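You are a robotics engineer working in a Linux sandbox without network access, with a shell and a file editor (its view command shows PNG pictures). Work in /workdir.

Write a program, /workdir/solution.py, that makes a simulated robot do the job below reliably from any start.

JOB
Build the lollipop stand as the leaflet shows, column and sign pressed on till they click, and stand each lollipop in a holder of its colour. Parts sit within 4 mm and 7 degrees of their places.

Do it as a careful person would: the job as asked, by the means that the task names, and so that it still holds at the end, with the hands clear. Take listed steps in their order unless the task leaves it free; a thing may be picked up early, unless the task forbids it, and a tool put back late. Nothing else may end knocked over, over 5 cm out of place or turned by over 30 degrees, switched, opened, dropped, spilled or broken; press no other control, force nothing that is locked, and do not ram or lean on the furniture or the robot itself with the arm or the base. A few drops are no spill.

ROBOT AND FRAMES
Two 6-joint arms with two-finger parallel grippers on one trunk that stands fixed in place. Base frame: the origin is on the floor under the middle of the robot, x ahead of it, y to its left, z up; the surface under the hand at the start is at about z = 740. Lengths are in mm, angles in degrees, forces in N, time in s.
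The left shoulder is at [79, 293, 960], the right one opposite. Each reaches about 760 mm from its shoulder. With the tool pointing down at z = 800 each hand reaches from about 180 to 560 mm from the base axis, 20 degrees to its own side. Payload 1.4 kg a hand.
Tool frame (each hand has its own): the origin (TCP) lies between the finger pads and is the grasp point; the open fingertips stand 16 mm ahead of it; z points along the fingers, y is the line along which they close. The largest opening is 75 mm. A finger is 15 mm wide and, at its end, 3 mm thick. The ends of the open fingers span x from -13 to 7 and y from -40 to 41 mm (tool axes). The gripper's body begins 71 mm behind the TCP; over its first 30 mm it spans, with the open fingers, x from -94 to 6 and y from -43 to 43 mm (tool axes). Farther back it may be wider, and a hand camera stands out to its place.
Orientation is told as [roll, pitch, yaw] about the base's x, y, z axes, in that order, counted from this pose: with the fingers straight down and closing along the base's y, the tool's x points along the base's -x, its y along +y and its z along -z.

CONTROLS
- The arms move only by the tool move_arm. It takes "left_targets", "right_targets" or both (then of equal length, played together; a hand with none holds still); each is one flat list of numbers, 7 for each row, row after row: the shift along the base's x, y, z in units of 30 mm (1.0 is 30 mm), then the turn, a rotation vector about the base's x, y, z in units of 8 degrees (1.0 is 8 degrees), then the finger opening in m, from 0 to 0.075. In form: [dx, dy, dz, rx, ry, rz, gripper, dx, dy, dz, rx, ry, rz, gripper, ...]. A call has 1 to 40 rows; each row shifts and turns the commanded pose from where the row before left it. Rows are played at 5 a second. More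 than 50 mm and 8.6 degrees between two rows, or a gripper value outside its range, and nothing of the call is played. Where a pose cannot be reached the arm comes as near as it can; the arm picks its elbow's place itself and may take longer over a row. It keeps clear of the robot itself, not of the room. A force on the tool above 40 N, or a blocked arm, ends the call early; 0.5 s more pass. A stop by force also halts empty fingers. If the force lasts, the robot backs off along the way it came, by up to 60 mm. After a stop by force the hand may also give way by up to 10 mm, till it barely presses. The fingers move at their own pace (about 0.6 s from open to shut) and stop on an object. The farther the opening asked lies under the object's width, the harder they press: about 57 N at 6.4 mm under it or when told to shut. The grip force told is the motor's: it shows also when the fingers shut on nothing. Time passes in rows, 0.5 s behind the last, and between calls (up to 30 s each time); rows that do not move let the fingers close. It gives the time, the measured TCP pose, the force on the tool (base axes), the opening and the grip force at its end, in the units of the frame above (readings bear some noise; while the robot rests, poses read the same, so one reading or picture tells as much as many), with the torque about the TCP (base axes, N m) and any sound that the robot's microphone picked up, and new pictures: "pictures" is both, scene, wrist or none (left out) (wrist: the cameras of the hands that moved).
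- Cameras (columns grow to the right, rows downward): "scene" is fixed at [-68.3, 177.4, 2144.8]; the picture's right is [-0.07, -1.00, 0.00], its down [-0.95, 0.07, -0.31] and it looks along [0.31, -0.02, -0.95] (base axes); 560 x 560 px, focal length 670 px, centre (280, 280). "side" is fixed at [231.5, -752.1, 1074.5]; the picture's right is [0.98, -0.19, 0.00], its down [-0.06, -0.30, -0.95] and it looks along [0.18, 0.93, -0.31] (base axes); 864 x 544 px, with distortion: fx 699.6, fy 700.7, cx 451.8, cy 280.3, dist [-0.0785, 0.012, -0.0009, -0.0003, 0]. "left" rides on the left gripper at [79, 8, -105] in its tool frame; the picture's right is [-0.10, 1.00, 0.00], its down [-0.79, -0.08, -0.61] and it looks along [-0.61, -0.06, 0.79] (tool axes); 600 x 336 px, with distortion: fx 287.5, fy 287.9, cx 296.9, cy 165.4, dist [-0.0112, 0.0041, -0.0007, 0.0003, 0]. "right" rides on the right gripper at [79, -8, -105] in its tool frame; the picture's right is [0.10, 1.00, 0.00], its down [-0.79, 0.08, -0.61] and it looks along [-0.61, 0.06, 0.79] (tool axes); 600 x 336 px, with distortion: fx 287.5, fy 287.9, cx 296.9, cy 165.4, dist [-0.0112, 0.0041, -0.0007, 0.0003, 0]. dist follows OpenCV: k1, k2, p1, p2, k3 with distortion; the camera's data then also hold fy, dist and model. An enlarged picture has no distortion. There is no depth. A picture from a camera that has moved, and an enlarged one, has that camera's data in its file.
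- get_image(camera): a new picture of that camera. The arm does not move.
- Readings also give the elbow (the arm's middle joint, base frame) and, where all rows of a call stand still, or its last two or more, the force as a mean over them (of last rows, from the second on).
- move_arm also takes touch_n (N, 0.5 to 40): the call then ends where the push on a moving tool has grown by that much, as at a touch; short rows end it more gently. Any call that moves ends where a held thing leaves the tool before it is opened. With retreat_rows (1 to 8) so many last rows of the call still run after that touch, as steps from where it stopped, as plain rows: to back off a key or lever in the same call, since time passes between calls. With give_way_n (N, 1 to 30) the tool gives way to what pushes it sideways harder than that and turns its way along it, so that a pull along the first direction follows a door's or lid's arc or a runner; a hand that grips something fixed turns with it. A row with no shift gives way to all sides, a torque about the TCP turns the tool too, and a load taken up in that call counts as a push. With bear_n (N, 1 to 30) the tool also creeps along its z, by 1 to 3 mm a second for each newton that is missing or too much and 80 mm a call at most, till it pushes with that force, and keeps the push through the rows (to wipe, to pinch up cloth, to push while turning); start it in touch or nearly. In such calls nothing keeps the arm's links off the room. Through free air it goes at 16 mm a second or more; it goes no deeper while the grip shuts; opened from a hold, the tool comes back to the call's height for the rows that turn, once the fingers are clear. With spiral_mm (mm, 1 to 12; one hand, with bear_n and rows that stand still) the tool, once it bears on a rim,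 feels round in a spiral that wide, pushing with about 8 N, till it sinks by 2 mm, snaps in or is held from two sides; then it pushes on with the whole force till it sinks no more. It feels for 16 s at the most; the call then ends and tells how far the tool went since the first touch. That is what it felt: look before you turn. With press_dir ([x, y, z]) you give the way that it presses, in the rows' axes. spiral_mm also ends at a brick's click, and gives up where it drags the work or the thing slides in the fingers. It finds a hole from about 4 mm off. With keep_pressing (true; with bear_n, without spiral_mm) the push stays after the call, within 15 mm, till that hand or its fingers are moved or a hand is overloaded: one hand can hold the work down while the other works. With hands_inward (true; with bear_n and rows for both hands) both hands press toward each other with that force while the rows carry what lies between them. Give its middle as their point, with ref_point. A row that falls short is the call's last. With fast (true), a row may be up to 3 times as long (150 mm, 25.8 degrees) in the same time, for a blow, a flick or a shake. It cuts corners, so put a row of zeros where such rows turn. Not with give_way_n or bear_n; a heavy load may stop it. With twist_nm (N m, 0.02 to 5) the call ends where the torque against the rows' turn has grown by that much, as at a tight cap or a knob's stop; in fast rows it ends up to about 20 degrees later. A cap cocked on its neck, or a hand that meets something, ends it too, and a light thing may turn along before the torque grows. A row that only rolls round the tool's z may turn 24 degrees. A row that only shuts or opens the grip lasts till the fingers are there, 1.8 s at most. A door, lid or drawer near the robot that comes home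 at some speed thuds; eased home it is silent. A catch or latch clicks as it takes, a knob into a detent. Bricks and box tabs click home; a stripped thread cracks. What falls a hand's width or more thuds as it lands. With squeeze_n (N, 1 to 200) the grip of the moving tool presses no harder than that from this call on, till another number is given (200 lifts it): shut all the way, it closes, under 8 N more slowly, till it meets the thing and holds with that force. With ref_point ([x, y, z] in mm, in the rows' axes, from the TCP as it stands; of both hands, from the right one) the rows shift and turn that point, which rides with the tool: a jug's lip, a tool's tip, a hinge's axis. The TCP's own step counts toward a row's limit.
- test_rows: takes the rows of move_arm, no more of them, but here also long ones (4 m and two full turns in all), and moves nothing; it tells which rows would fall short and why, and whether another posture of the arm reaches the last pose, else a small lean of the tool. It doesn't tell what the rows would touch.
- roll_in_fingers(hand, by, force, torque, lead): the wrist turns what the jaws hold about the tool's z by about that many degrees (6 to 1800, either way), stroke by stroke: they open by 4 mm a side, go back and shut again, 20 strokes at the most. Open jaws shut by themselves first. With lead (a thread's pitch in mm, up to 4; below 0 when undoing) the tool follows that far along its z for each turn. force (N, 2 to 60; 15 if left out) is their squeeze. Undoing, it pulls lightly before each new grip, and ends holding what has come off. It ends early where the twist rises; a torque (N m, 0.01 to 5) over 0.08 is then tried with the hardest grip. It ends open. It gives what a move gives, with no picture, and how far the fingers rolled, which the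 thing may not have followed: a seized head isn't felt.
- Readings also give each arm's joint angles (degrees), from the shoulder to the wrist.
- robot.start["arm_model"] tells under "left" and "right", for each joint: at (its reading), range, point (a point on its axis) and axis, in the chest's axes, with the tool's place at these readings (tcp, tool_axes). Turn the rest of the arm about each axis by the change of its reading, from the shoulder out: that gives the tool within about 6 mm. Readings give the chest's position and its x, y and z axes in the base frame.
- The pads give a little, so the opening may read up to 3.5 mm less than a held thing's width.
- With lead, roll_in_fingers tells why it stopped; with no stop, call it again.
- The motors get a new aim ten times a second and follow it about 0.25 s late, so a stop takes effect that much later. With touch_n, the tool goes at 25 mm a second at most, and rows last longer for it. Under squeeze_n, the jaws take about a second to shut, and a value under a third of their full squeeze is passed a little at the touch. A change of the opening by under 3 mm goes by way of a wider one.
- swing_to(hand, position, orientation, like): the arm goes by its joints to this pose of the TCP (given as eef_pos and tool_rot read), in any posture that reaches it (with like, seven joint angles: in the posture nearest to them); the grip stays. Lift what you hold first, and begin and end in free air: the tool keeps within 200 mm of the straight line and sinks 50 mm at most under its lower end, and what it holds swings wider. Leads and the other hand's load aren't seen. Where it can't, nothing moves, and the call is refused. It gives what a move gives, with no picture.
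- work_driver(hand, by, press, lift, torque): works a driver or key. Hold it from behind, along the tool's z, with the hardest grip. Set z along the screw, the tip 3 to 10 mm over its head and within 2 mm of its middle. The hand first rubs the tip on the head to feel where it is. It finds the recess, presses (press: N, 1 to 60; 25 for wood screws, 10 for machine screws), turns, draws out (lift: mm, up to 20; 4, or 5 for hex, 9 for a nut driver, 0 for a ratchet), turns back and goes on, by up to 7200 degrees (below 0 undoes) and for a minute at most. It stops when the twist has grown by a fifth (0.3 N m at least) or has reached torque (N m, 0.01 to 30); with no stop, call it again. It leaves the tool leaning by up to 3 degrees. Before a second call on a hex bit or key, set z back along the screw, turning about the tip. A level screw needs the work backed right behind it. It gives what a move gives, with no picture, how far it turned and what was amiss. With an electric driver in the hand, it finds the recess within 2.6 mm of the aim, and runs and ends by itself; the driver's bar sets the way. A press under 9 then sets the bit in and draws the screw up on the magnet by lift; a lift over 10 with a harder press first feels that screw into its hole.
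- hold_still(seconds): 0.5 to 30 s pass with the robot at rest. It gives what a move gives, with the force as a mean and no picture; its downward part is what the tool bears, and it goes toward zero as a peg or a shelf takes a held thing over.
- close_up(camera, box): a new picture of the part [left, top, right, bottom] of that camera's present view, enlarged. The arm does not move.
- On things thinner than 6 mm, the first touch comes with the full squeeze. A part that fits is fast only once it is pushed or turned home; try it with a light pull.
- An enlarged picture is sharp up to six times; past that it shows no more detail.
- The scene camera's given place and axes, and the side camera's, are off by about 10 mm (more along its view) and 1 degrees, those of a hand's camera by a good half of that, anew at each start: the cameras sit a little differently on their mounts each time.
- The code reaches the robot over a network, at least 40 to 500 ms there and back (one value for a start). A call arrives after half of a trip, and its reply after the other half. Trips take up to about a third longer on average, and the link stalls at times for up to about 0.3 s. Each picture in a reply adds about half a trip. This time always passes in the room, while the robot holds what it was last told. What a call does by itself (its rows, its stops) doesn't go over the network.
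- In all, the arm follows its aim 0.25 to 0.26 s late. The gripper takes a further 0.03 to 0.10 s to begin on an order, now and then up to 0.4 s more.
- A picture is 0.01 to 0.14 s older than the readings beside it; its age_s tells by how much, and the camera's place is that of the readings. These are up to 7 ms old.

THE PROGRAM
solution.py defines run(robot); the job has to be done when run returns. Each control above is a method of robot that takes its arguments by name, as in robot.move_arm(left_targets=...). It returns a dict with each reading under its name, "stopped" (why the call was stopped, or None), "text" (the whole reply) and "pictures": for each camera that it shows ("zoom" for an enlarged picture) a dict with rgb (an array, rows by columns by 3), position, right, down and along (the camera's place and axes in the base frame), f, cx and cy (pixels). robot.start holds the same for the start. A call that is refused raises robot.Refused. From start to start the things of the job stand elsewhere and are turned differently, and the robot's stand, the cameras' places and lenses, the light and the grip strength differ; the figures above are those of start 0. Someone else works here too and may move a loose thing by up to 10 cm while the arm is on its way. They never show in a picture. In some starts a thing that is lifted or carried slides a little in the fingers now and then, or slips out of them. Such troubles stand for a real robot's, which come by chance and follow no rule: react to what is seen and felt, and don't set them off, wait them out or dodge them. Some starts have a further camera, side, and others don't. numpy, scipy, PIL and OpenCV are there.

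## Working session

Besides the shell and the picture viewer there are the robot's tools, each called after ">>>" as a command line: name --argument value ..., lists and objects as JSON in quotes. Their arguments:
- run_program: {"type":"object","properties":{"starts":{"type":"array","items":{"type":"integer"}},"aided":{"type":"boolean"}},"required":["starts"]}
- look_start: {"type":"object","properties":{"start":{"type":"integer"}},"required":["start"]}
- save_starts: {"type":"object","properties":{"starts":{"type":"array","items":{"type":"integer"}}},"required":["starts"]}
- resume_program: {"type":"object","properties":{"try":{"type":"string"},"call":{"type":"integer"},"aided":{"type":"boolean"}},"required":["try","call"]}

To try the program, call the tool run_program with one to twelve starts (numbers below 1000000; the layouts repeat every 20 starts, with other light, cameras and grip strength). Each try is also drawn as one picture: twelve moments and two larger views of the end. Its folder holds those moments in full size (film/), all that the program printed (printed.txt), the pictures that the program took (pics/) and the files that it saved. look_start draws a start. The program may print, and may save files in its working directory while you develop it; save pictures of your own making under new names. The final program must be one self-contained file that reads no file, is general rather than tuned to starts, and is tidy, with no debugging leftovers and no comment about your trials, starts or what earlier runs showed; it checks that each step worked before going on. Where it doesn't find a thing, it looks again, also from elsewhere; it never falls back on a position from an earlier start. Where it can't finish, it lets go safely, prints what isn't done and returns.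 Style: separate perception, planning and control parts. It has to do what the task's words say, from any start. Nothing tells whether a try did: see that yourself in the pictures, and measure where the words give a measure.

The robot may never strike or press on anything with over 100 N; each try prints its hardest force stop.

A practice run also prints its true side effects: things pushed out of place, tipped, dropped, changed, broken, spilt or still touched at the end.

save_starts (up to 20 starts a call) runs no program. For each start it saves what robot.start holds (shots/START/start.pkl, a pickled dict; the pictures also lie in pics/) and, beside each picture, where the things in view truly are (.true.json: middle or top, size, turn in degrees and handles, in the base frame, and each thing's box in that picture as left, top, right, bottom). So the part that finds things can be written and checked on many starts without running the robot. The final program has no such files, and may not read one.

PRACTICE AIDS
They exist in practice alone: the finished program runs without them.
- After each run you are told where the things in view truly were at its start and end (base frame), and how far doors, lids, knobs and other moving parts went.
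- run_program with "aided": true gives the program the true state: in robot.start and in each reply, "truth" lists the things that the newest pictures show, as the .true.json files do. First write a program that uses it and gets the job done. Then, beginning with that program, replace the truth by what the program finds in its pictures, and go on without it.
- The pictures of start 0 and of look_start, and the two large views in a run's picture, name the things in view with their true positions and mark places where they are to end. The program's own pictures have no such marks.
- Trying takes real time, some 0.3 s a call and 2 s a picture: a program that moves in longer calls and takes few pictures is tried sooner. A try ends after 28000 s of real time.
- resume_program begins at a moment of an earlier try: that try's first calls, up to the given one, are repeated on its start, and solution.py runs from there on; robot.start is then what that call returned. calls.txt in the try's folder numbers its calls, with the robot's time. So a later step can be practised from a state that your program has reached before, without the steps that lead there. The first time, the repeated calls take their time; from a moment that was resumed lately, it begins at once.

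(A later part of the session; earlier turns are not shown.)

```bash
cd /workdir; cat dev/parts/28_world.py
```

```text
# ---- What is known of the table ------------------------------------------------------

class World:
    """The loose things, the obstacles, and the stand as far as it is built."""

    ROBOT = Thing("robot", np.eye(4), [box_solid((-85, 166), (-426, 426), (790, 854)),
                                       box_solid((-80, 80), (-80, 80), (826, 1600))])
    TABLE = [box_solid((100, 1100), (-1100, 1100), (-40, 0))]

    def __init__(self, calibration):
        self.calibration = calibration
        self.leaflet = Thing("leaflet", np.eye(4), [box_solid((620, 1000), (-400, 500), (700, 1000))])
        self.loose = []
        self.built = []
        self.filled = []
        self.doubted = []

    @property
    def table(self):
        return self.calibration.table

    def part(self, kind):
        return Thing(kind, self.calibration.landmark(kind))

    def seat(self, kind):
        """Where a part belongs; the same turned by quarter turns is as good."""
        support, height = SEATS[kind]
        return self.part(support).pose @ shift(0, 0, height)

    def add_part(self, kind):
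        """Note that a part is on its seat; a tier has more play there than a part that clicks."""
        play = (0.4, 0.4, 0.3, 0.3, 0.3, 1.5) if kind in HOLDERS else (0.25, 0.25, 0.3, 0.3, 0.3, 0.8)
        self.calibration.anchor(kind, self.seat(kind), play, SEATS[kind][0])
        self.built.append(kind)

    def free_holders(self, colour):
        return [(tier, k) for tier in HOLDERS for k, (shade, _) in enumerate(HOLDERS[tier])
                if shade == colour and (tier, k) not in self.filled]

    def remaining(self):
        """What is not yet in its place, in the order of the leaflet."""
        return [kind for kind in STEPS
                for _ in (self.free_holders(kind) if kind in LOLLIPOPS else {kind} - {*self.built})]

    def missing(self):
        """What is neither in its place nor known to lie on the table."""
        return Counter(self.remaining()) - Counter(thing.kind for thing in self.loose)

    def mouth(self, holder):
        """The middle of the rim of a holder (tier, number)."""
        tier, number = holder
        return apply(self.part(tier).pose, (*HOLDERS[tier][number][1], TIER_HEIGHT))

    def standing(self, holder):
        """The lollipop as it stands, or will stand, in a holder."""
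        tier, number = holder
        colour, centre = HOLDERS[tier][number]
        return Thing(colour, self.part(tier).pose @ shift(*centre, TIER_HEIGHT - HOLDER_DEPTH + STICK_REACH), doubt=3.0)

    def stand(self):
        return [self.part(kind) for kind in self.built] + [self.standing(holder) for holder in self.filled]

    def things(self, but=None):
        return self.stand() + [thing for thing in [*self.loose, self.leaflet] if thing is not but]

    def obstacles(self, but=None):
        return [self.ROBOT, Thing("table", shift(0, 0, self.table), self.TABLE), *self.things(but)]


class Eyes:
    """Takes pictures, and keeps the world and the calibration up to date with them.

    refuted holds the finds that a closer look did not bear out; one refuted twice is passed over.
    """

    REGION = ((120, 860), (-640, 760))
    ON_TABLE = (30, 30, 0.3, 0.15, 0.15, 30)
    SHOVED = (8, 8, 0, 0, 0, 6)

    def __init__(self, robot, world):
        self.robot, self.world, self.calibration = robot, world, world.calibration
        self.lenses = {side: Lens(robot.start["pictures"][side]) for side in SIDES}
        self.scene = self.base = None
        self.scene_pose = camera_pose(robot.start["pictures"]["scene"])
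        self.pairs = {}
        self.refuted = []

    # The scene camera

    def _scene_view(self):
        wide = self.robot.get_image(camera="scene")["pictures"]["scene"]
        view = View(wide, self.scene_pose)
        factor = int(np.clip(np.ceil(0.8 / view.scale(np.array([400, 50, TABLE_HEIGHT]))), 2, 3))
        xs, ys = (np.linspace(*span, 30) for span in self.REGION)
        pixels = view.pixels(np.array(list(itertools.product(xs, ys, [TABLE_HEIGHT]))))
        tile = view.lens.size // factor
        corners = np.unique(pixels[view.lens.shows(pixels)] // tile, axis=0).astype(int) * tile
        tiles = [self.robot.close_up(camera="scene", box=np.r_[corner, corner + tile].tolist())["pictures"]["zoom"]
                 for corner in corners]
        return View(mosaic(wide, tiles, factor), self.scene_pose)

    def survey(self):
        """Find the loose things anew from above; the arms have to be parked."""
        world = self.world
        self.scene = self._scene_view()
        world.loose = []
        if not world.built:
            base = find_base(self.scene, world.table, self.REGION)
            if base:
                self._take_base(base)
                base.pixel = self.scene.pixels(base.middle)
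        self._review_holders(self.scene)
        self._take_things(self.scene, self.REGION)
        for thing in world.loose:
            thing.pixel = self.scene.pixels(thing.middle)

    def _review_holders(self, view):
        """Put right which holders are taken, where a picture shows it plainly."""
        world = self.world
        for holder in [(tier, k) for tier in HOLDERS if tier in world.built for k in range(len(HOLDERS[tier]))]:
            lollipop = world.standing(holder)
            cover, spots = ball_cover(view, lollipop), lollipop.position + rings([(0, 15), (13, 8)], 6)
            hidden = any(thing.hides(spots, view.eye).any() for thing in world.stand())
            trace_log("!review", holder, holder in world.filled, cover, hidden)
            if holder in world.filled and not hidden and cover < 0.15:
                world.filled.remove(holder)
            elif holder in world.doubted and cover > 0.7:
                world.filled.append(holder)
        world.doubted = []

    def _take_base(self, base):
        self.calibration.anchor("base", base.pose, self.ON_TABLE)
        self.world.built.append("base")
        self.base = base
        self.world.leaflet = find_leaflet(self.scene, base)
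        self.world.leaflet.pixel = self.scene.pixels(self.world.leaflet.middle)

    def _take_things(self, view, region):
        world = self.world
        for thing in find_things(view, world.table, region, list(world.missing()), world.things()):
            known, refuted = (sum(other.kind == thing.kind and np.linalg.norm(other.middle - thing.middle) < 24
                                  for other in others) for others in (world.loose, self.refuted))
            if thing.kind in world.missing() and not known and refuted < 2:
                thing.doubt = 5.0 if len(self.pairs) > 1 else 25.0
                world.loose.append(thing)

    def scan(self, arm, region):
        """Look for the missing things with a hand camera."""
        view = self._hand_view(arm)
        base = not self.world.built and find_base(view, self.world.table, region)
        if base:
            self._take_base(base)
        self._take_things(view, region)

    def _align_scene(self):
        """Correct the scene camera, and all that it alone has seen, by the things that the hand cameras measured."""
        given = camera_pose(self.robot.start["pictures"]["scene"])
        for thing in [self.base, *self.world.loose]:
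            if thing.sightings:
                thing.pose = self.calibration.landmark(thing.kind)
            if thing.sightings > 1 and thing in self.pairs:
                self.pairs[thing] = self.pairs[thing][0], thing.middle
        rays, points = (np.array(column) for column in zip(*self.pairs.values()))

        def misses(change):
            seen = apply(inverse(nudged(given, change)), points)
            off = np.cross(seen, rays) / 2
            return np.r_[(off / (1 + (off ** 2).sum(axis=1, keepdims=True) / 9) ** 0.35).ravel(),
                         change / (12, 12, 20, 1.2, 1.2, 1.2)]

        self.scene.pose = self.scene_pose = nudged(given, least_squares(misses, np.zeros(6)).x)
        for thing in self.world.things():
            if thing.pixel is not None:
                thing.pose = shift(*self.scene.on_plane(thing.pixel, thing.middle[2]) - thing.middle) @ thing.pose
                thing.doubt = min(thing.doubt, 8.0 if len(self.pairs) < 4 else 5.0)

    def unchanged(self):
        """Whether the loose things that the scene camera can see still show their colours in their places."""
        view = View(self.robot.get_image(camera="scene")["pictures"]["scene"], self.scene_pose)
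        for thing in self.world.loose:
            colour = {"large tier": "green", "small tier": "purple", "column": "yellow", "sign": "red"}
            solids = [s for s in thing.solids if s.colour == colour.get(thing.kind, thing.kind)]
            points = apply(thing.pose, [solid.centre for solid in solids])
            hidden = np.any([other.hides(points, view.eye) for other in self.world.obstacles(thing)], axis=0)
            points = points[view.lens.shows(view.pixels(points)) & ~hidden]
            around = points[:, None] + rings([(0, 0), (5, 0), (9, 0)], 8)
            if len(points) and sample(view.mask(solids[0].colour), view.pixels(around)).max(axis=1).mean() < 0.4:
                trace_log("!changed", thing.kind, thing.position)
                return False
        return True

    # The hand cameras

    def _hand_view(self, arm, things=(), margin=10.0):
        """A picture from a hand's camera, enlarged so far that it still shows the things."""
        side, lens = arm.side, self.lenses[arm.side]
        self.calibration.new_picture(side)
        box = np.r_[0, 0, lens.size]
        if things:
            back = inverse(self.calibration.camera(side, arm.read_joints))
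            points = np.vstack([apply(back @ thing.pose, solid.points) for thing in things for solid in thing.solids])
            pixels, border = lens.pixels(points), margin * lens.focal[0] / max(points[:, 2].mean(), 100)
            low, high = pixels.min(axis=0) - border, pixels.max(axis=0) + border
            size = np.clip((np.minimum(high, lens.size) - np.maximum(low, 0)) / lens.size, 0.3, 1).max() * lens.size
            corner = np.clip((np.minimum(high, lens.size) + np.maximum(low, 0) - size) / 2, 0, lens.size - size)
            box = np.r_[corner, corner + size]
        if box[2] - box[0] > 0.9 * lens.size[0]:
            picture = self.robot.get_image(camera=side)["pictures"][side]
        else:
            picture = self.robot.close_up(camera=side, box=box.round().astype(int).tolist())["pictures"]["zoom"]
        arm.read_pose = camera_pose(picture) @ inverse(self.calibration.mounts[side])
        trace_log("ctx", side, self.calibration.camera(side, arm.read_joints), arm.pose, arm.gap, arm.load, [(t.kind, t.pose) for t in self.world.things() if t.kind != "leaflet"], self.world.table)
        return View(picture, self.calibration.camera(side, arm.read_joints))

    def _in_the_way(self, arm, kind=None, but=None):
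        """All that may hide a thing from a hand's camera."""
        things = [thing for thing in self.world.things(but) if thing.kind != kind] + hand_things(arm.pose, arm.gap)
        return things + ([Thing(arm.load.kind, arm.pose @ arm.load.pose)] if arm.load else [])

    def _observe(self, arm, view, kind, fit):
        seen = nearest_turn(fit.pose, self.calibration.landmark(kind))
        axes = np.kron(np.eye(2), seen[:3, :3].T @ fit.pose[:3, :3])
        taken = self.calibration.observe(arm.side, arm.read_joints, kind, inverse(view.pose) @ seen,
                                         axes @ fit.covariance @ axes.T)
        view.pose = self.calibration.camera(arm.side, arm.read_joints)
        return taken

    def _fit_on_table(self, arm, view, thing, search):
        kind, table = thing.kind, self.world.table
        region = [(v - search, v + search) for v in thing.middle[:2]]
        others = self._in_the_way(arm, "base" if kind == "base" else None, thing)
        found = []
        for height in (0, -18, 18) if search > 80 else (0,) if search > 20 else ():
            options = [find_base(view, table + height, region)] if kind == "base" else \
                find_things(view, table + height, region, [kind], self.world.stand())
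            found += sorted(filter(None, options), key=lambda other: np.linalg.norm(other.middle - thing.middle))[:1]
        if kind not in LOLLIPOPS:
            reach = 8 if search > 80 or kind == "base" else 4
            fit = search_fit([thing, *found], view, (20, 20, 20, 5, 5, 20), reach, others)
            return fit, fit.support > {"base": 0.85, "sign": 0.65}.get(kind, 0.75)
        moved = [Thing(kind, pose(thing.pose[:3, :3], other.position)) for other in found]
        fit = search_fit([thing, *found, *moved], view, (8, 8, 0.7, 0.3, 0.3, 4), 4, others, 0.75)
        fit.pose, band = band_fit(view, Thing(kind, fit.pose), unit(fit.pose[:3, 2] * (1, 1, 0)), 14)
        trace_log("!band", band)
        return fit, fit.support > 0.5 and band > 0.1

    def measure(self, arm, thing, search=60.0):
        """Measure a thing that rests on the table within search mm of where it is thought to be."""
        kind, table = thing.kind, self.world.table
        view = self._hand_view(arm, [thing], search * 0.7)
        trace_log("guess", thing, search)
        fit, good = self._fit_on_table(arm, view, thing, search)
        trace_log("!measure", kind, fit.support, fit.count, fit.pose[:3, 3] - thing.position)
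        trace_log("fit", Thing(kind, fit.pose), view.pose)
        if not good or fit.count < 25:
            return False
        seen = Thing(kind, fit.pose)
        place = resting_pose(kind, seen.middle, heading_of(seen), table, is_lying(seen))
        if kind not in LOLLIPOPS:
            if thing.sightings and self._observe(arm, view, kind, fit):
                thing.sightings += 1
            else:
                self.pairs.pop(thing, None)
                self.calibration.anchor(kind, place, self.ON_TABLE)
                thing.sightings = int(self._observe(arm, view, kind, fit))
            place = self.calibration.landmark(kind) if thing.sightings else seen.pose
        pixel, thing.pixel, thing.pose, thing.doubt = thing.pixel, None, place, 0.0
        if pixel is not None:
            self.pairs[thing] = self.scene.lens.ray(pixel), thing.middle
        if self.pairs:
            self._align_scene()
        return True

    def check_stand(self, arm, kinds, view=None):
        """Refine the calibration on built parts; returns those that were seen to be in their places."""
        view = view or self._hand_view(arm, [self.world.part(kind) for kind in kinds])
        seen = []
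        for kind in kinds:
            part, others = self.world.part(kind), self._in_the_way(arm, kind)
            fit = fit_pose(part, view, (5, 5, 5, 2, 2, 4), 4, others)
            if fit.support < 0.6 and kind in HOLDERS and not seen:
                wider = search_fit([part], view, (20, 20, 5, 2, 2, 15), 8, others)
                fit = wider if wider.support > 0.75 and wider.count > 60 else fit
            trace_log("!stand", kind, fit.support, fit.count)
            trace_log("fit", Thing(kind, fit.pose), view.pose)
            taken = fit.support > 0.5 and fit.count > 40 and self._observe(arm, view, kind, fit)
            if not (taken or seen) and fit.support > 0.75 and fit.count > 60:
                self.calibration.loosen("base", self.SHOVED)
                taken = self._observe(arm, view, kind, fit)
            seen += [kind] * bool(taken)
        return seen

    def check_load(self, arm, landmarks=(), spread=8.0):
        """Measure how a thing sits in the fingers, and the arm's pose by parts of the stand; False if it can't."""
        load = arm.load
        shown = [Thing(load.kind, arm.pose @ load.pose), *(self.world.part(kind) for kind in landmarks)]
        view = self._hand_view(arm, shown, 10 + spread)
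        tool, fingers = arm.pose, hand_things(arm.pose, arm.gap)
        if load.kind in LOLLIPOPS:
            place, good = held_lollipop_fit(view, tool, load, spread)
        else:
            guess = Thing(load.kind, tool @ load.pose)
            fit = fit_pose(guess, view, (3, 3, 3, 3, 3, 3), 4, fingers)
            if fit.support < 0.7:
                slid = [Thing(load.kind, tool @ turn("y", a) @ shift(x, 0, z) @ load.pose)
                        for a in (0, 7, -7, 15, -15) for x, z in ((0, 0), (5, 3), (-5, 3))]
                fit = best_fit(slid, view, (6, 6, 6, 5, 5, 5), 5, fingers)
            place, good = fit.pose, fit.support > 0.5
            if good and fit.covariance[5, 5] > 1:  # Only round parts show, which tell nothing of its turn.
                place = place @ turn("z", -difference(guess.pose, place)[5])
            trace_log("!held", fit.support, fit.count, difference(tool @ load.pose, place))
        trace_log("fit", Thing(load.kind, place), view.pose)
        if good:
            load.pose = inverse(tool) @ place
        self.check_stand(arm, landmarks, view)
        return good

    def in_holder(self, arm, holder):
        """Whether the held lollipop's stick goes into the holder, as far as that can be seen."""
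        tier = self.world.part(holder[0])
        view = self._hand_view(arm, [tier])
        self.check_stand(arm, [tier.kind], view)
        mouth = self.world.mouth(holder)
        around = rings([(7, 1), (9.5, -6)], 24)
        shown = mouth + around[(around[:, 2] > 0) | (around[:, :2] @ (view.eye - mouth)[:2] > 0)]
        return any(thing.hides(shown, view.eye).any() for thing in self.world.stand()) \
            or stick_in_holder(view, mouth, arm.load.kind)

    def stands(self, arm, holder):
        """Whether a lollipop stands in its holder."""
        lollipop = self.world.standing(holder)
        view = self._hand_view(arm, [lollipop], 15)
        trace_log("!stands", ball_cover(view, lollipop))
        trace_log("fit", lollipop, view.pose)
        return ball_cover(view, lollipop) > 0.4
```

```bash
cd /workdir; cat dev/parts/30_planning.py
```

```text
# ======================================================================================
# Planning
# ======================================================================================

# ---- Keeping clear -------------------------------------------------------------------

def chain(start, end, radius):
    """Spheres (x, y, z, radius) in a row."""
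    count = int(np.linalg.norm(np.subtract(end, start)) / max(radius, 5)) + 2
    return np.c_[np.linspace(start, end, count), np.full(count, radius)]


def finger_spheres():
    rows = []
    for z in (14.5, 10, 5, -1, -8, -16, -25, -35, -46):
        radius = finger_thickness(z) / 2
        back = np.interp(z, [-46, -26, 16], [-92, -48, -5]) + 1.2 * radius
        rows.append(chain((back, radius, z), (6.5 - radius, radius, z), 1.5 * radius) * (1, 1, 1, 1 / 1.5))
    return np.vstack(rows)


def load_spheres(kind):
    if kind in LOLLIPOPS:
        return np.vstack([(0, 0, 0, WRAPPER_RADIUS), chain((0, 0, -15), (0, 0, 3 - STICK_REACH), 3)])
    if kind in HOLDERS:
        rim = rings([(SOLIDS[kind][0].points[:, 0].max() * share - 10, 12) for share in (1, 0.6)], 24)
        return np.c_[rim, np.full(len(rim), 12)]
    edges = [chain((x, y, 6), (x, y, 84 if kind == "column" else 19), 7) for x in (-11, 11) for y in (-11, 11)]
    top = [chain((0, 0, 100), (0, 0, 120), 15)] if kind == "column" else \
        [chain((0, 0, 30), (0, 0, 80), 9), [(0, 0, 104, 27)]]
    return np.vstack(edges + top)


FINGER_SPHERES = finger_spheres()
HAND_SPHERES = np.vstack([*(chain((-80, y, -73), (-7, y, -73), 19) for y in (-29, -10, 10, 29)),
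                          chain((-44, 0, -100), (-44, 0, -190), 37),
                          chain((-10, 0, -122), (70, 0, -122), 11)])
LINK_SPHERES = {1: chain((0, 0, 110), (0, 0, 264), 55),
                2: chain((0, 0, 0), (245, 0, 60), 52),
                3: np.vstack([chain((0, 0, 0), (74, 0, 0), 45), chain((74, 0, 30), (74, 0, 70), 42)])}


class Body:
    """Spheres that cover an arm, its hand at some opening, and its load (a Thing in the tool's axes)."""

    def __init__(self, side, opening, load=None):
        self.side, self.kinematics = side, ARMS[side]
        finger = FINGER_SPHERES + (0, opening / 2, 0, 0)
        hand = [HAND_SPHERES, finger, finger * (1, -1, 1, 1), [(88, 8 * self.kinematics.outward, -116, 23)]]
        if load:
            spheres = load_spheres(load.kind)
            hand.append(np.c_[apply(load.pose, spheres[:, :3]), spheres[:, 3]])
        self.spheres = {**LINK_SPHERES, 6: np.vstack(hand)}
        self.radii = np.concatenate([spheres[:, 3] for spheres in self.spheres.values()])

    def centres(self, postures):
        frames = self.kinematics.frames(postures)
        return np.concatenate([apply(frames[k], spheres[:, :3]) for k, spheres in self.spheres.items()], axis=-2)


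class Space:
    """The room that a body has among obstacles and, if given as (body, posture), the other arm.

    GUARDED is what the robot itself keeps its forearms and hands out of, going by its read angles.
    """

    WIDE = 30.0
    GUARDED = Thing("robot", np.eye(4), [box_solid((-90, 178), (-452, 452), (780, 855)),
                                         *(box_solid((5, 115), (y - 55, y + 55), (855, 1010)) for y in (-300, 300))])

    def __init__(self, calibration, body, obstacles, other=None):
        self.calibration, self.body, self.obstacles = calibration, body, obstacles
        self.other = other and (other[0].centres(other[1]), other[0].radii)

    def _gaps(self, thing, centres, radii):
        gaps = thing.distance(centres.reshape(-1, 3), np.tile(radii, len(centres)), self.WIDE + thing.doubt)
        return gaps.reshape(len(centres), -1).min(axis=1) - thing.doubt

    def clearance(self, postures):
        postures, upper_arm = np.atleast_2d(postures), len(LINK_SPHERES[1])
        centres, radii = self.body.centres(postures), self.body.radii
        read = self.body.centres(postures - self.calibration.joint_errors(self.body.side, postures))
        gaps = [self._gaps(thing, centres, radii) for thing in self.obstacles]
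        gaps.append(self._gaps(self.GUARDED, read[:, upper_arm:], radii[upper_arm:]))
        if self.other:
            apart = (cdist(centres.reshape(-1, 3), self.other[0]) - self.other[1]).min(axis=1)
            gaps.append((apart.reshape(len(centres), -1) - radii).min(axis=1))
        return np.min(gaps, axis=0)

    def clearance_at(self, tool, lifts=(0,)):
        """The least clearance at a tool pose lifted by each of some heights."""
        return self.clearance(self.body.kinematics.solve(np.array([shift(0, 0, h) @ tool for h in lifts]))[0]).min()


def detours(kinematics, start, goal, thorough):
    """Postures through which a way from start to goal may lead."""
    ends = kinematics.forward(np.array([start, goal]))
    moves = [UP * height for height in (35, 80, 150)]
    if thorough:
        moves += [*rings([(60, 5)], 8), (120, 0, 20), (120, 0, 100)]
    vias = [shift(*move) @ end for end in ends for move in moves] + [end @ shift(0, 0, -60) for end in ends]
    for yaw in np.linspace(start[0], goal[0], 3):
        vias += [tool_pose(kinematics.root + apply(turn("z", yaw), (out, 0, up)), yaw, tilt)
                 for out, up, tilt in ((260, 30, 0), (200, 110, 20), (330, 190, 45))]
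    postures, room = kinematics.solve(np.array(vias))
    scatter = np.random.default_rng(0).normal(size=(40 * thorough, 6)) * (25, 20, 20, 25, 25, 25)
    scattered = np.linspace(start, goal, len(scatter)) + scatter - (0, 15, 0, 0, 0, 0)
    return np.vstack([postures[room > 2], np.clip(scattered, kinematics.LOW + (0, 50, 20, 5, 5, 5), kinematics.HIGH - 5)])


def shortest_path(nodes, passable):
    """The nodes of the shortest path from the first to the second, or None; steps are tested only as needed."""
    lengths, checked = cdist(nodes, nodes) + 15, set()
    for _ in range(700):
        costs, before = dijkstra(lengths, indices=0, return_predecessors=True)
        if np.isinf(costs[1]):
            break
        path = [1]
        while path[0] != 0:
            path.insert(0, before[path[0]])
        for a, b in sorted(set(zip(path, path[1:])) - checked, key=min):
            if not passable(nodes[a], nodes[b]):
                lengths[a, b] = lengths[b, a] = 0
                break
            checked.add((a, b))
        else:
            return list(nodes[path[1:]])
    return None


def route(space, start, goal):
    """Waypoints (joint angles) of a short way to the goal that keeps well clear of everything."""
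    kinematics = space.body.kinematics
    ends = kinematics.forward(np.array([start, goal]))[:, :3, 3]
    end_gaps = space.clearance(np.array([start, goal]))
    for thorough, growth, margin in ((False, 0.2, 25), (True, 0.2, 25), (True, 0.06, 12), (True, 0.02, 5)):

        def passable(a, b):
            postures = np.linspace(a, b, int(np.abs((b - a) * (1, 1, 1, 0.6, 0.5, 0.3)).max() / 1.2) + 3)
            away = np.linalg.norm(kinematics.forward(postures)[:, None, :3, 3] - ends, axis=2)
            needed = np.minimum((end_gaps - 2 + growth * np.maximum(away - 15, 0)).min(axis=1), margin)
            return all((space.clearance(postures[k::4]) >= needed[k::4]).all() for k in (2, 0, 1, 3)[:len(needed)])

        path = shortest_path(np.vstack([start, goal, detours(kinematics, start, goal, thorough)]), passable)
        if path:
            return path
    raise Setback("there is no clear way for the arm")


def strain(side, tools, lift=0.0):
    """How awkward tool poses are, also when lifted that far: infinite if out of reach."""
    joints, room = ARMS[side].solve(tools)
    if lift:
        room = np.minimum(room, ARMS[side].solve(shift(0, 0, lift) @ tools)[1])
    return np.where(room > 2, 6 / np.maximum(room, 2) + (joints[..., 4] / 60) ** 2, np.inf)


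def cheapest(costs, extra, tries=80):
    """(total, index) of the candidate whose cost plus extra(*index) is least; extra is dear to compute."""
    best = np.inf, None
    for flat in np.argsort(costs, axis=None)[:tries]:
        index = np.unravel_index(flat, costs.shape)
        if costs[index] >= best[0]:
            break
        best = min(best, (costs[index] + extra(*index), index), key=lambda option: option[0])
    return best


def crowding(clearance, wanted=2.5):
    """The cost of having less clearance than wanted."""
    return np.inf if clearance < wanted - 4 else max(wanted - clearance, 0) ** 2 / 2


# ---- Grasps --------------------------------------------------------------------------

PUSH_POINT = np.array([6.5 + STICK_RADIUS, 0.0, 1.0])
FINGER_PLAY = 20.0
HOVER = 11.0
Handling = namedtuple("Handling", "mass squeeze lift overlap")
HANDLING = {"large tier": Handling(0.18, 200, 30, POST_HEIGHT),
            "small tier": Handling(0.08, 200, 30, POST_HEIGHT),
            "column": Handling(0.05, 200, 35, POST_HEIGHT - TIER_HEIGHT),
            "sign": Handling(0.05, 200, 45, POST_HEIGHT - TIER_HEIGHT),
            **{colour: Handling(0.012, 20, 30, HOLDER_DEPTH) for colour in LOLLIPOPS}}
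Grasps = namedtuple("Grasps", "tools widths costs serve")


def grasp(point, pad, azimuth, tilt, floor=-np.inf):
    """A tool pose with its pad point at that point, raised if the fingertips would be under floor."""
    tool = tool_pose(point, azimuth, tilt) @ shift(*np.negative(pad))
    lowest = apply(tool, [(6.5, 0, 16), (-5, 0, 16)])[:, 2].min()
    return shift(0, 0, max(floor - lowest, 0)) @ tool


def grasps_of(kind):
    """Tool poses in a thing's axes, its width there, their costs, and which serve to put it in its place."""
    if kind in LOLLIPOPS:
        lying = resting_pose(kind, (0, 0), 0, 0)
        options = [(inverse(lying) @ grasp(lying[:3, 3], BALL_SEAT, azimuth, tilt, 3.0), 2 * BALL_RADIUS,
                    ((tilt - 5) / 25) ** 2 + abs(wrapped(azimuth, 180)) / 30, azimuth == 0)
                   for azimuth in (0, 25, -25, 45, -45, 180, 155, -155, 135, -135) for tilt in range(-35, 46, 5)]
    elif kind in HOLDERS:
        options = [(grasp((0, 0, 15), (0, 0, 9), azimuth, tilt, TIER_DISC + 3), 34, ((tilt - 15) / 18) ** 2, True)
                   for azimuth in range(0, 360, 90) for tilt in range(-20, 51, 5)]
        options += [(grasp((*centre, 15), (0, 0, 9), bearing(centre) + azimuth, tilt, TIER_DISC + 3), 15,
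                     ((tilt - 15) / 25) ** 2 + np.hypot(*centre) / 8, False)
                    for _, centre in HOLDERS[kind] for azimuth in range(0, 360, 30) for tilt in range(-15, 46, 15)]
    else:
        height, pad, width, step = (76, (-2, 0, 7), 34, 90) if kind == "column" else (101, (-3, 0, 4), 46, 15)
        options = [(grasp((0, 0, height), pad, azimuth, tilt), width, ((tilt - 15) / 22) ** 2, tilt <= 50)
                   for azimuth in range(0, 360, step) for tilt in range(-20, 111, 5)]
    return Grasps(*(np.array(column) for column in zip(*options)))


GRASPS = {kind: grasps_of(kind) for kind in HANDLING}


def pusher_poses(side, tools, ball, angle, back=0.0):
    """Where the other hand's shut fingers lie against a stick at that angle in this side's hand."""
    way = ARMS[side].outward
    across = pose([[-1, 0, 0], [0, 0, way], [0, way, 0]], (0, -way * back, 0))
    level = turn("y", min(95 - angle, 0))
    return tools @ shift(*ball) @ turn("y", angle) @ shift(0, 0, 62) @ level @ across @ shift(*-PUSH_POINT)


def other_side(side):
    return SIDES[side == "left"]


def parking_posture(side):
    kinematics = ARMS[side]
    place = kinematics.root + (-15, 185 * kinematics.outward, 55)
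    return kinematics.solve(tool_pose(place, 95 * kinematics.outward))[0]


# ---- Choosing arms, grasps and places ------------------------------------------------

CAMERA_FIELD = np.array([0.95, 0.52])
Choice = namedtuple("Choice", "cost side tool angle width direct", defaults=(np.inf, None, None, None, None, True))


class Planner:
    """Chooses how to look at things, take them, and bring them to their places."""

    STICK_ANGLES = np.array([15, 20, 25, 30, 33, 36, 39])

    def __init__(self, world):
        self.world = world
        self.attempt = 0

    @property
    def relay_cost(self):
        """The cost of setting a thing down on its way; when a step keeps failing, that is worth a try."""
        return -8.0 if self.attempt in (3, 6) else 8.0

    def _varied(self, costs):
        """Costs with an arbitrary extra once a step has failed, so that it is not repeated in just the same way."""
        return costs + np.random.default_rng(self.attempt).random(costs.shape) * min(self.attempt, 3)

    def space(self, side, opening, load=None, but=None):
        return Space(self.world.calibration, Body(side, opening, load), self.world.obstacles(but))

    def _hidden(self, side, tool, points, but=None):
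        eye = (tool @ self.world.calibration.mount(side))[:3, 3]
        return np.any([thing.hides(np.atleast_2d(points), eye) for thing in self.world.things(but)], axis=0).mean()

    def viewpoint(self, side, point, opening, distance=220, near=None, unlike=(), but=None, marks=None):
        """A tool pose whose camera looks at a point: like the posture near, or unlike other postures.

        marks are points that should not be hidden.
        """
        kinematics, space = ARMS[side], self.space(side, opening)
        toward = bearing(point - kinematics.root)
        sight = apply(turn("y", -25), UP)
        eye = self.world.calibration.mount(side)[:3, 3]
        options = list(itertools.product(range(-75, 76, 15), range(-30, 61, 10), (1, 1.25, 1.6)))
        tools = np.array([tool_pose(point, toward + azimuth, tilt) @ shift(*-(eye + sight * distance * far))
                          for azimuth, tilt, far in options])
        postures = kinematics.solve(tools)[0]
        costs = strain(side, tools) + [3 * (far - 1) + (max(tilt, 0) / 22) ** 2 for _, tilt, far in options]
        if near is not None:
            costs += np.linalg.norm(postures - near, axis=1) / 30
        if len(unlike):
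            costs += np.maximum(70 - cdist(postures, unlike).min(axis=1), 0) / 10
        cost, index = cheapest(self._varied(costs), lambda k: crowding(space.clearance(postures[k])[0] / 4, 7) + (
            0 if marks is None else 8 * self._hidden(side, tools[k], marks, but)), 200)
        return Choice(cost, side, tools[index]) if index else Choice()

    def spotting(self, side, tool, opening, load, kinds):
        """A pose near a tool pose from which the camera sees those parts of the stand past the load."""
        marks = [apply(self.world.part(kind).pose, np.vstack([solid.top for solid in SOLIDS[kind]])) for kind in kinds]
        moves = np.vstack([rings([(radius, height) for radius in (40, 80, 120, 160)], 12) for height in (10, 40, 80)])
        tools = np.array([shift(*move) @ tool for move in moves])
        cameras = tools @ self.world.calibration.mount(side)
        space = self.space(side, opening, load)

        def extra(k):
            others = [Thing(load.kind, tools[k] @ load.pose), *hand_things(tools[k], opening), *self.world.stand()]
            unseen = 0.0
            for kind, points in zip(kinds, marks):
                local = apply(inverse(cameras[k]), points)
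                hidden = (np.abs(local[:, :2]) > local[:, 2:] * CAMERA_FIELD).any(axis=1)
                for other in (other for other in others if other.kind != kind):
                    hidden |= other.hides(points, cameras[k, :3, 3])
                unseen += hidden.mean() / len(kinds)
            return 8 * unseen + crowding(space.clearance_at(tools[k]) / 3, 5)

        _, index = cheapest(self._varied(strain(side, tools) + np.linalg.norm(moves, axis=1) / 80), extra, len(moves))
        return tools[index] if index else tool

    def _seating_costs(self, side, kind, grasps):
        """Tool poses and their costs, by grasp and quarter turn, that put a part on its seat."""
        tools = self.world.seat(kind) @ turn("z", np.arange(0, 360, 90)) @ grasps[:, None]
        return tools, strain(side, tools, HANDLING[kind].overlap + HOVER + (0 if kind == "sign" else 14))

    def seating(self, side, kind, held, width):
        """The tool pose that puts a held part on its seat."""
        tools, costs = self._seating_costs(side, kind, inverse(held)[None])
        space = self.space(side, width + FINGER_PLAY)
        cost, index = cheapest(costs, lambda *k: crowding(space.clearance_at(tools[k], (0, HANDLING[kind].overlap))))
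        return Choice(cost, side, tools[index]) if index else Choice()

    def way_in(self, side, tool, opening, load, length):
        """A pose from which a straight move of about that length leads to the tool pose, well clear."""
        space = self.space(side, opening, load)
        flats = (tool @ load.pose)[:3, :2].T if load else []
        ways = [UP * length, -tool[:3, 2] * length, UP * 85, *(k * 85 * flat for flat in flats for k in (1, -1)),
                *rings([(45, 45), (70, 10)], 8)]
        lines = np.array([[shift(*way * share) @ tool for share in np.linspace(0, 1, 12)] for way in ways])
        costs = strain(side, lines).max(axis=1) / 4 + np.arange(len(ways)) / 10

        def extra(k):
            gaps = space.clearance(ARMS[side].solve(lines[k])[0])
            return max(min(gaps[0], 6) - gaps.min(), 0) + max(12 - gaps[-1], 0) / 2

        _, index = cheapest(costs, extra)
        return lines[index][-1] if index else tool

    def lowest(self, side, tool, opening, load):
        """The pose straight under a tool pose at which the load comes to rest on something."""
        tools = np.array([lifted(tool, -drop) for drop in range(0, 600, 2)])
        postures, room = ARMS[side].solve(tools)
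        return tools[np.argmax((room < 0) | (self.space(side, opening, load).clearance(postures) < 0))]

    def insertion(self, side, holder, held=None, near=None):
        """The tool pose, like near if given, that stands a lollipop in a holder.

        Unless held (its pose in the tool's axes) is given, the stick's angle is chosen too.
        """
        helds = held_lollipop(BALL_SEAT, self.STICK_ANGLES) if held is None else held[None]
        angles, leans = np.array([stick_angle(each) for each in helds]), np.arange(-8, 9, 2)
        mouth = shift(*self.world.mouth(holder))
        places = mouth @ turn("z", np.arange(0, 360, 10))[:, None] @ turn("y", leans) \
            @ shift(0, 0, STICK_REACH - HOLDER_DEPTH)
        tools = places @ inverse(helds)[:, None, None]
        costs = strain(side, tools, HOLDER_DEPTH + (14 if held is None else 9)) + (leans / 2.5) ** 2
        costs += ((angles[:, None, None] - 20) / 16) ** 2
        if near is not None:
            costs += 4 * np.linalg.norm(tools[..., :3, :3] - near[:3, :3], axis=(-1, -2))
        space, rim = self.space(side, 38), apply(mouth, rings([(0, 0), (7, 0)], 4))

        def extra(*k):
            cost = crowding(space.clearance_at(tools[k], (0, 15, 30)) / 2, 5)
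            if np.isfinite(cost):
                cost += 5 * self._hidden(side, lifted(tools[k], 24), rim) + 2 * self._hidden(side, tools[k], rim)
            return cost

        cost, index = cheapest(self._varied(costs) if near is None else costs, extra, 300)
        return Choice(cost, side, tools[index], angles[index[0]]) if index else Choice()

    def _onward_costs(self, side, kind):
        """For each grasp, what it costs to put the thing in its place, as far as reach goes."""
        grasps = GRASPS[kind]
        costs = 0.0 if kind in LOLLIPOPS else self._seating_costs(side, kind, grasps.tools)[1].min(axis=1)
        return np.where(grasps.serve, costs, np.inf)

    def picking(self, side, thing, direct=True):
        """The best grasp of a thing; if direct, among those that serve to put it in its place."""
        grasps, lift = GRASPS[thing.kind], HANDLING[thing.kind].lift
        tools = thing.pose @ grasps.tools
        costs = grasps.costs + strain(side, tools, lift + 10)
        onward = self._onward_costs(side, thing.kind) if direct else 0 * costs.clip(0, 0)
        others = [Thing(t.kind, t.pose, t.solids, min(t.doubt, 2)) for t in self.world.obstacles(thing)]
        others.append(Thing(thing.kind, thing.pose))
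        spaces = {width: Space(self.world.calibration, Body(side, width + FINGER_PLAY), others)
                  for width in set(grasps.widths)}

        def extra(k):
            cost = crowding(spaces[grasps.widths[k]].clearance_at(tools[k], (0, lift / 2, lift)))
            if direct and thing.kind in PARTS and np.isfinite(cost):
                cost += self.seating(side, thing.kind, inverse(grasps.tools[k]), grasps.widths[k]).cost - onward[k]
            return cost

        cost, index = cheapest(self._varied(costs + onward), extra, 150)
        return Choice(cost, side, tools[index], width=grasps.widths[index], direct=direct) if index else Choice()

    def fetching(self, thing, onward):
        """The grasp with which to take a thing; onward is each side's cost for placing it from there.

        If no arm can both take and place it, it is taken to be set down elsewhere.
        """
        options = []
        for side in SIDES:
            direct, indirect = self.picking(side, thing), self.picking(side, thing, False)
            options += [direct._replace(cost=direct.cost + onward[side]),
                        indirect._replace(cost=indirect.cost + min(onward.values()) + self.relay_cost)]
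        return min(options, key=lambda choice: choice.cost)

    def next_lollipop(self, colour):
        """Pair the loose lollipops of a colour with its free holders, and choose the pair to do next."""
        things, holders = [t for t in self.world.loose if t.kind == colour], self.world.free_holders(colour)
        inserting = np.array([[self.insertion(side, holder).cost for side in SIDES] for holder in holders])
        direct, indirect = (np.array([[self.picking(side, thing, way).cost for side in SIDES] for thing in things])
                            for way in (True, False))
        costs = np.minimum((direct[:, None] + inserting).min(axis=2),
                           indirect.min(axis=1)[:, None] + inserting.min(axis=1) + self.relay_cost)
        pairs = zip(*linear_sum_assignment(np.minimum(costs, 1000)))
        i, k = max(pairs, key=lambda pair: (np.isfinite(costs[pair]), inserting[pair[1]].min()))
        return things[i], holders[k], dict(zip(SIDES, inserting[k]))

    def pivot_station(self, side, load, start, end):
        """A tool pose at which the other hand can push a held stick from one angle to the other."""
        helper, way, ball = other_side(side), ARMS[side].outward, load.position
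        options = list(itertools.product(range(260, 420, 40), range(-240, 241, 40), range(880, 1130, 40),
                                         (20, 35, 50, 65), (0, 15), (15, 30)))
        x, y, z, azimuth, tilt, lean = np.array(options, float).T
        tools = turn("z", -way * azimuth) @ turn("y", -tilt) @ TOOL_DOWN @ turn("x", way * lean)
        tools[:, :3, 3] = np.c_[x, y, z]
        stages = [(start, 55), (start, 0), (end + 14, 55), (end - 18, 0), ((start + end) / 2, 0)]
        pushers = np.stack([pusher_poses(side, tools, ball, *stage) for stage in stages], axis=1)
        costs = strain(side, tools) + strain(helper, pushers).max(axis=1) + (z - 880) / 100
        reachable = np.isfinite(costs)
        hands = np.concatenate([tools[reachable, None], pushers[reachable, 1::2]], axis=1)
        corners = apply(hands, [(0, 0, 0), (88, 0, -116), (-70, 0, -70), (-44, 0, -160)]).reshape(-1, 3)
        gaps = np.min([t.distance(corners, np.zeros(len(corners)), 70) for t in self.world.obstacles()], axis=0)
        costs[reachable] += (70 - gaps.reshape(len(hands), -1).min(axis=1)) / 8
        holding = self.space(side, 2 * BALL_RADIUS, Thing(load.kind, held_lollipop(ball, end)))
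        pushing = self.space(helper, 0)

        def extra(k):
            gap = min(holding.clearance_at(tools[k]), pushing.clearance(ARMS[helper].solve(pushers[k])[0]).min())
            return crowding(gap / 3, 9)

        cost, index = cheapest(self._varied(costs), extra, 400)
        return Choice(cost, side, tools[index]) if index else Choice()

    def resting_place(self, side, kind, width, grasps, onward):
        """Where to set a held thing down so that it can be taken on: (tool pose, pose of the thing).

        grasps: pairs of a resting pose at the origin and the tool's pose in the thing's axes.
        """
        base, lift = self.world.part("base").position, HANDLING[kind].lift
        spots = np.array(list(itertools.product(np.arange(max(base[0] - 190, 290), base[0] + 130, 30),
                                                np.arange(-480, 560, 30), [self.world.table])))
        lying = [t for t in self.world.things() if t.kind != "leaflet"]
        margin = {"large tier": 100, "small tier": 70}.get(kind, 45)
        spots = spots[np.min([t.distance(spots + (0, 0, 10), np.zeros(len(spots)), 200) for t in lying], 0) > margin]
        places = np.array([shift(*spot) for spot in spots])[:, None] @ turn("z", np.arange(0, 360, 30))
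        rests = np.stack([places @ rest for rest, _ in grasps], axis=2)
        tools = rests @ np.array([tool for _, tool in grasps])
        costs = strain(side, tools, lift + 10)
        reachable, after = np.isfinite(costs), np.full(costs.shape, 40.0)
        for taker in SIDES:
            serving = GRASPS[kind].costs + self._onward_costs(taker, kind) + onward[taker]
            best = np.argsort(serving)[:40]
            best = best[np.isfinite(serving[best])]
            if len(best):
                taking = strain(taker, rests[reachable][:, None] @ GRASPS[kind].tools[best], lift + 10)
                after[reachable] = np.minimum(after[reachable], (taking + serving[best]).min(axis=1))
        costs += after + np.linalg.norm(rests[..., :2, 3] - base[:2], axis=-1) / 300
        space = self.space(side, width + FINGER_PLAY)

        def extra(*k):
            thing, spheres = Thing(kind, rests[k]), load_spheres(kind)
            gap = min(other.distance(apply(thing.pose, spheres[:, :3]), spheres[:, 3], 30).min()
                      for other in self.world.things())
            cost = crowding(gap / 4, 7) + crowding(space.clearance_at(shift(0, 0, 8) @ tools[k], (0, 30)) / 2, 5)
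            if np.isfinite(cost):
                cost += min(40, *(self.picking(taker, thing).cost + onward[taker] for taker in SIDES)) - after[k]
            return cost

        _, index = cheapest(self._varied(costs), extra, 120)
        if not index:
            raise Setback(f"there is no free place to set the {kind} down")
        return tools[index], rests[index]
```

```bash
cd /workdir; cat dev/parts/40_control.py
```

```text
# ======================================================================================
# Control
# ======================================================================================

def told_pose(reading, side):
    turned = Rotation.from_euler("xyz", reading[f"{side}_tool_rot"], degrees=True).as_matrix()
    return pose(turned @ TOOL_DOWN[:3, :3], reading[f"{side}_eef_pos"])


def paced(kinematics, start, end, stride):
    """Postures, one for each row, that ease from start to end at stride mm a row or less."""
    tools = kinematics.forward(np.linspace(start, end, 9))
    travel = np.linalg.norm(np.diff(tools[:, :3, 3], axis=0), axis=1).max() * 8
    turning = np.linalg.norm(rotation_vector(tools[1:, :3, :3] @ inverse(tools)[:-1, :3, :3]), axis=1).max() * 8
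    count = int(max(travel / stride, turning / 7.5, np.abs(end - start).max() / 9.0)) + 3
    speeds = np.minimum(np.minimum(np.arange(count), np.arange(count)[::-1]) + 1, 3)
    return start + (np.cumsum(speeds) / speeds.sum())[:, None] * (end - start)


class Arm:
    """Moves one arm to true poses, making up for its calibration and its soft joints.

    FRICTION is how many degrees a joint trails its command; STIFFNESS is in N m per radian.
    """

    FRICTION = np.array([0.23, 0.67, 0.45, 0.31, 0.38, 0.27])
    STIFFNESS = np.array([80, 80, 80, 10, 10, 10.0])

    def __init__(self, robot, side, calibration):
        self.robot, self.side, self.calibration = robot, side, calibration
        self.kinematics = ARMS[side]
        self.reading = robot.start
        self.command = self.read_pose = told_pose(robot.start, side)
        self.command_known = True
        self.opening = 75.0
        self.load = self.width = self.partner = None
        self.sounds = []

    def _note(self, reading):
        for arm in (self, self.partner):
            arm.reading, arm.read_pose = reading, told_pose(reading, arm.side)
        self.sounds += reading.get("heard", "").replace(",", " ").split()

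    @property
    def read_joints(self):
        return self.kinematics.solve(self.read_pose)[0]

    @property
    def joints(self):
        read = self.read_joints
        return read + self.calibration.joint_errors(self.side, read)

    @property
    def pose(self):
        return self.kinematics.forward(self.joints)

    @property
    def gap(self):
        return self.reading[f"{self.side}_opening"]

    @property
    def body(self):
        return Body(self.side, self.gap, self.load)

    def _sag(self, postures):
        """How many degrees the load's weight bends each joint."""
        masses = [(5, apply(self.kinematics.TOOL, self.load.middle), HANDLING[self.load.kind].mass)] if self.load else []
        return np.degrees(self.kinematics.gravity_torques(postures, masses) / self.STIFFNESS)

    def _leads(self):
        """How far each joint's command is ahead of it, apart from what bears the load."""
        return self.kinematics.solve(self.command)[0] + self._sag(self.read_joints) - self.read_joints

    def _play(self, commands, **options):
        """Send commanded poses as rows."""
        rows = []
        for command in commands:
            step = np.r_[(command[:3, 3] - self.command[:3, 3]) / 30,
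                         rotation_vector(command[:3, :3] @ self.command[:3, :3].T) / 8]
            count = int(max(np.linalg.norm(step[:3]) / 1.6, np.linalg.norm(step[3:]) / 1.06)) + 1
            rows += [[*(step / count).tolist(), self.opening / 1000]] * count
            self.command = command
        for first in range(0, len(rows), 40):
            self._note(self.robot.move_arm(**{f"{self.side}_targets": sum(rows[first:first + 40], [])}, **options))
            stopped = self.reading["stopped"]
            if stopped:
                self.command, self.command_known = self.read_pose, False
                raise Setback(f"the {self.side} arm {stopped}")

    def _command_joints(self, postures):
        """Send read joint angles as rows; beyond a joint's range the robot would lose part of a row."""
        self._play(self.kinematics.forward(np.clip(postures, self.kinematics.LOW + 0.3, self.kinematics.HIGH - 0.3)))

    def _reset_command(self):
        """A stop leaves the commanded pose unknown; in free air it can be set anew."""
        place = {"position": self.reading[f"{self.side}_eef_pos"], "orientation": self.reading[f"{self.side}_tool_rot"]}
        self.command, self.command_known = told_pose(self.reading, self.side), True
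        self._note(self.robot.swing_to(hand=self.side, like=self.reading[f"{self.side}_joint angles"], **place))

    def _track(self, postures):
        """Go through postures, with each joint's command ahead by what its friction takes."""
        before, leads = self.read_joints, np.clip(self._leads(), -self.FRICTION, self.FRICTION)
        commands = []
        for goal in self.calibration.read_joints(self.side, np.asarray(postures)):
            leads = np.clip(leads + 8 * (goal - before), -self.FRICTION, self.FRICTION)
            commands.append(goal + leads)
            before = goal
        self._command_joints(commands - self._sag(np.array(commands)))

    def follow(self, waypoints):
        """Go through waypoints (joint angles), slowing down at each."""
        points, stride = [self.joints, *waypoints], 30 if self.load else 42
        self._track(np.vstack([paced(self.kinematics, a, b, stride) for a, b in zip(points, points[1:])]))
        if not self.command_known or np.abs(self._leads()).max() > 1.8:
            trace_log("!reset", self._leads())
            self._reset_command()
            self._track(paced(self.kinematics, self.joints, points[-1], 10))

    def sweep(self, poses):
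        """Go through tool poses, one in each row."""
        postures, room = self.kinematics.solve(np.asarray(poses))
        if room.min() < -1.5:
            raise Setback(f"a pose is out of the {self.side} arm's reach")
        self._track(postures)

    def slide(self, goal, stride=10.0):
        """Go straight to a tool pose."""
        start = self.pose
        change = difference(start, goal)
        count = int(max(np.linalg.norm(change[:3]) / stride, np.linalg.norm(change[3:]) / 5)) + 1
        self.sweep([nudged(start, change * share) for share in np.arange(1, count + 1) / count])

    def miss(self, goal, point=(0, 0, 0)):
        """How far a point of the tool is from where it would be at the goal."""
        return apply(self.pose, point) - apply(goal, point)

    def _levers(self, point):
        """How far a point of the tool moves, in mm per radian of each joint; and the joints' axes."""
        axes, pivots = self.kinematics.joint_lines(self.joints)
        return np.cross(axes, apply(self.pose, point) - pivots), axes

    def _nudge(self, goal, point):
        """A small step that brings a point of the tool to its place, with the joints that stick least."""
        levers, axes = self._levers(point)
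        slopes = np.vstack([np.radians(levers.T) / 0.3, axes.T / 0.4, np.diag(8 * self.FRICTION)])
        wanted = np.r_[-self.miss(goal, point) / 0.3, rotation_vector(goal[:3, :3] @ self.pose[:3, :3].T) / 0.4]
        step = np.linalg.lstsq(slopes, np.pad(wanted, (0, 6)), rcond=None)[0]
        slack = np.maximum(self.FRICTION - np.sign(step) * self._leads(), 0)
        step = 0.8 * step + 0.7 * slack * np.clip(step / 0.08, -1, 1)
        self._command_joints([self.kinematics.solve(self.command)[0] + step])

    def settle(self, goal, tolerance, point=(0, 0, 0)):
        """Go to a pose and correct till a point of the tool is within tolerance of its place, or blocked near it."""
        if np.linalg.norm(self.miss(goal, point)) > 5 or np.linalg.norm(difference(self.pose, goal)[3:]) > 1.5:
            self.slide(goal, 6)
        for tries in range(16):
            miss = np.linalg.norm(self.miss(goal, point) * (1, 1, 0.7))
            if not tolerance + 0.25 * max(tries - 6, 0) < miss < 12 or np.abs(self._leads()).max() > 2.2:
                break
            self._nudge(goal, point)
        trace_log("!settle", tries, miss, self._leads())
        if miss > tolerance + 2.5:
            raise Setback(f"the {self.side} arm does not get to its pose")

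    def press(self, force, point):
        """Push straight down at a point of the tool, which has to be in touch; 0 takes all load off.

        A stop only ends the push.
        """
        torques = self._levers(point)[0] @ (-force * UP) / 1000
        start = self.kinematics.solve(self.command)[0]
        end = self.read_joints + np.degrees(torques / self.STIFFNESS)
        count = int(np.abs(end - start).max() / 2) + 1
        with suppress(Setback):
            self._command_joints(np.linspace(start, end, count + 1)[1:])

    def clicked(self):
        """Whether a part was heard to click home, and not to come off again since."""
        return [sound for sound in self.sounds if sound in ("snap", "click", "pop")][-1:] in (["snap"], ["click"])

    def set_fingers(self, opening, squeeze=None):
        if squeeze or opening != self.opening:
            self.opening = opening
            self._play([self.command], **({"squeeze_n": squeeze} if squeeze else {}))

    def holds(self):
        return self.opening == 0 and abs(self.gap - self.width + 0.8) < 3.5
```

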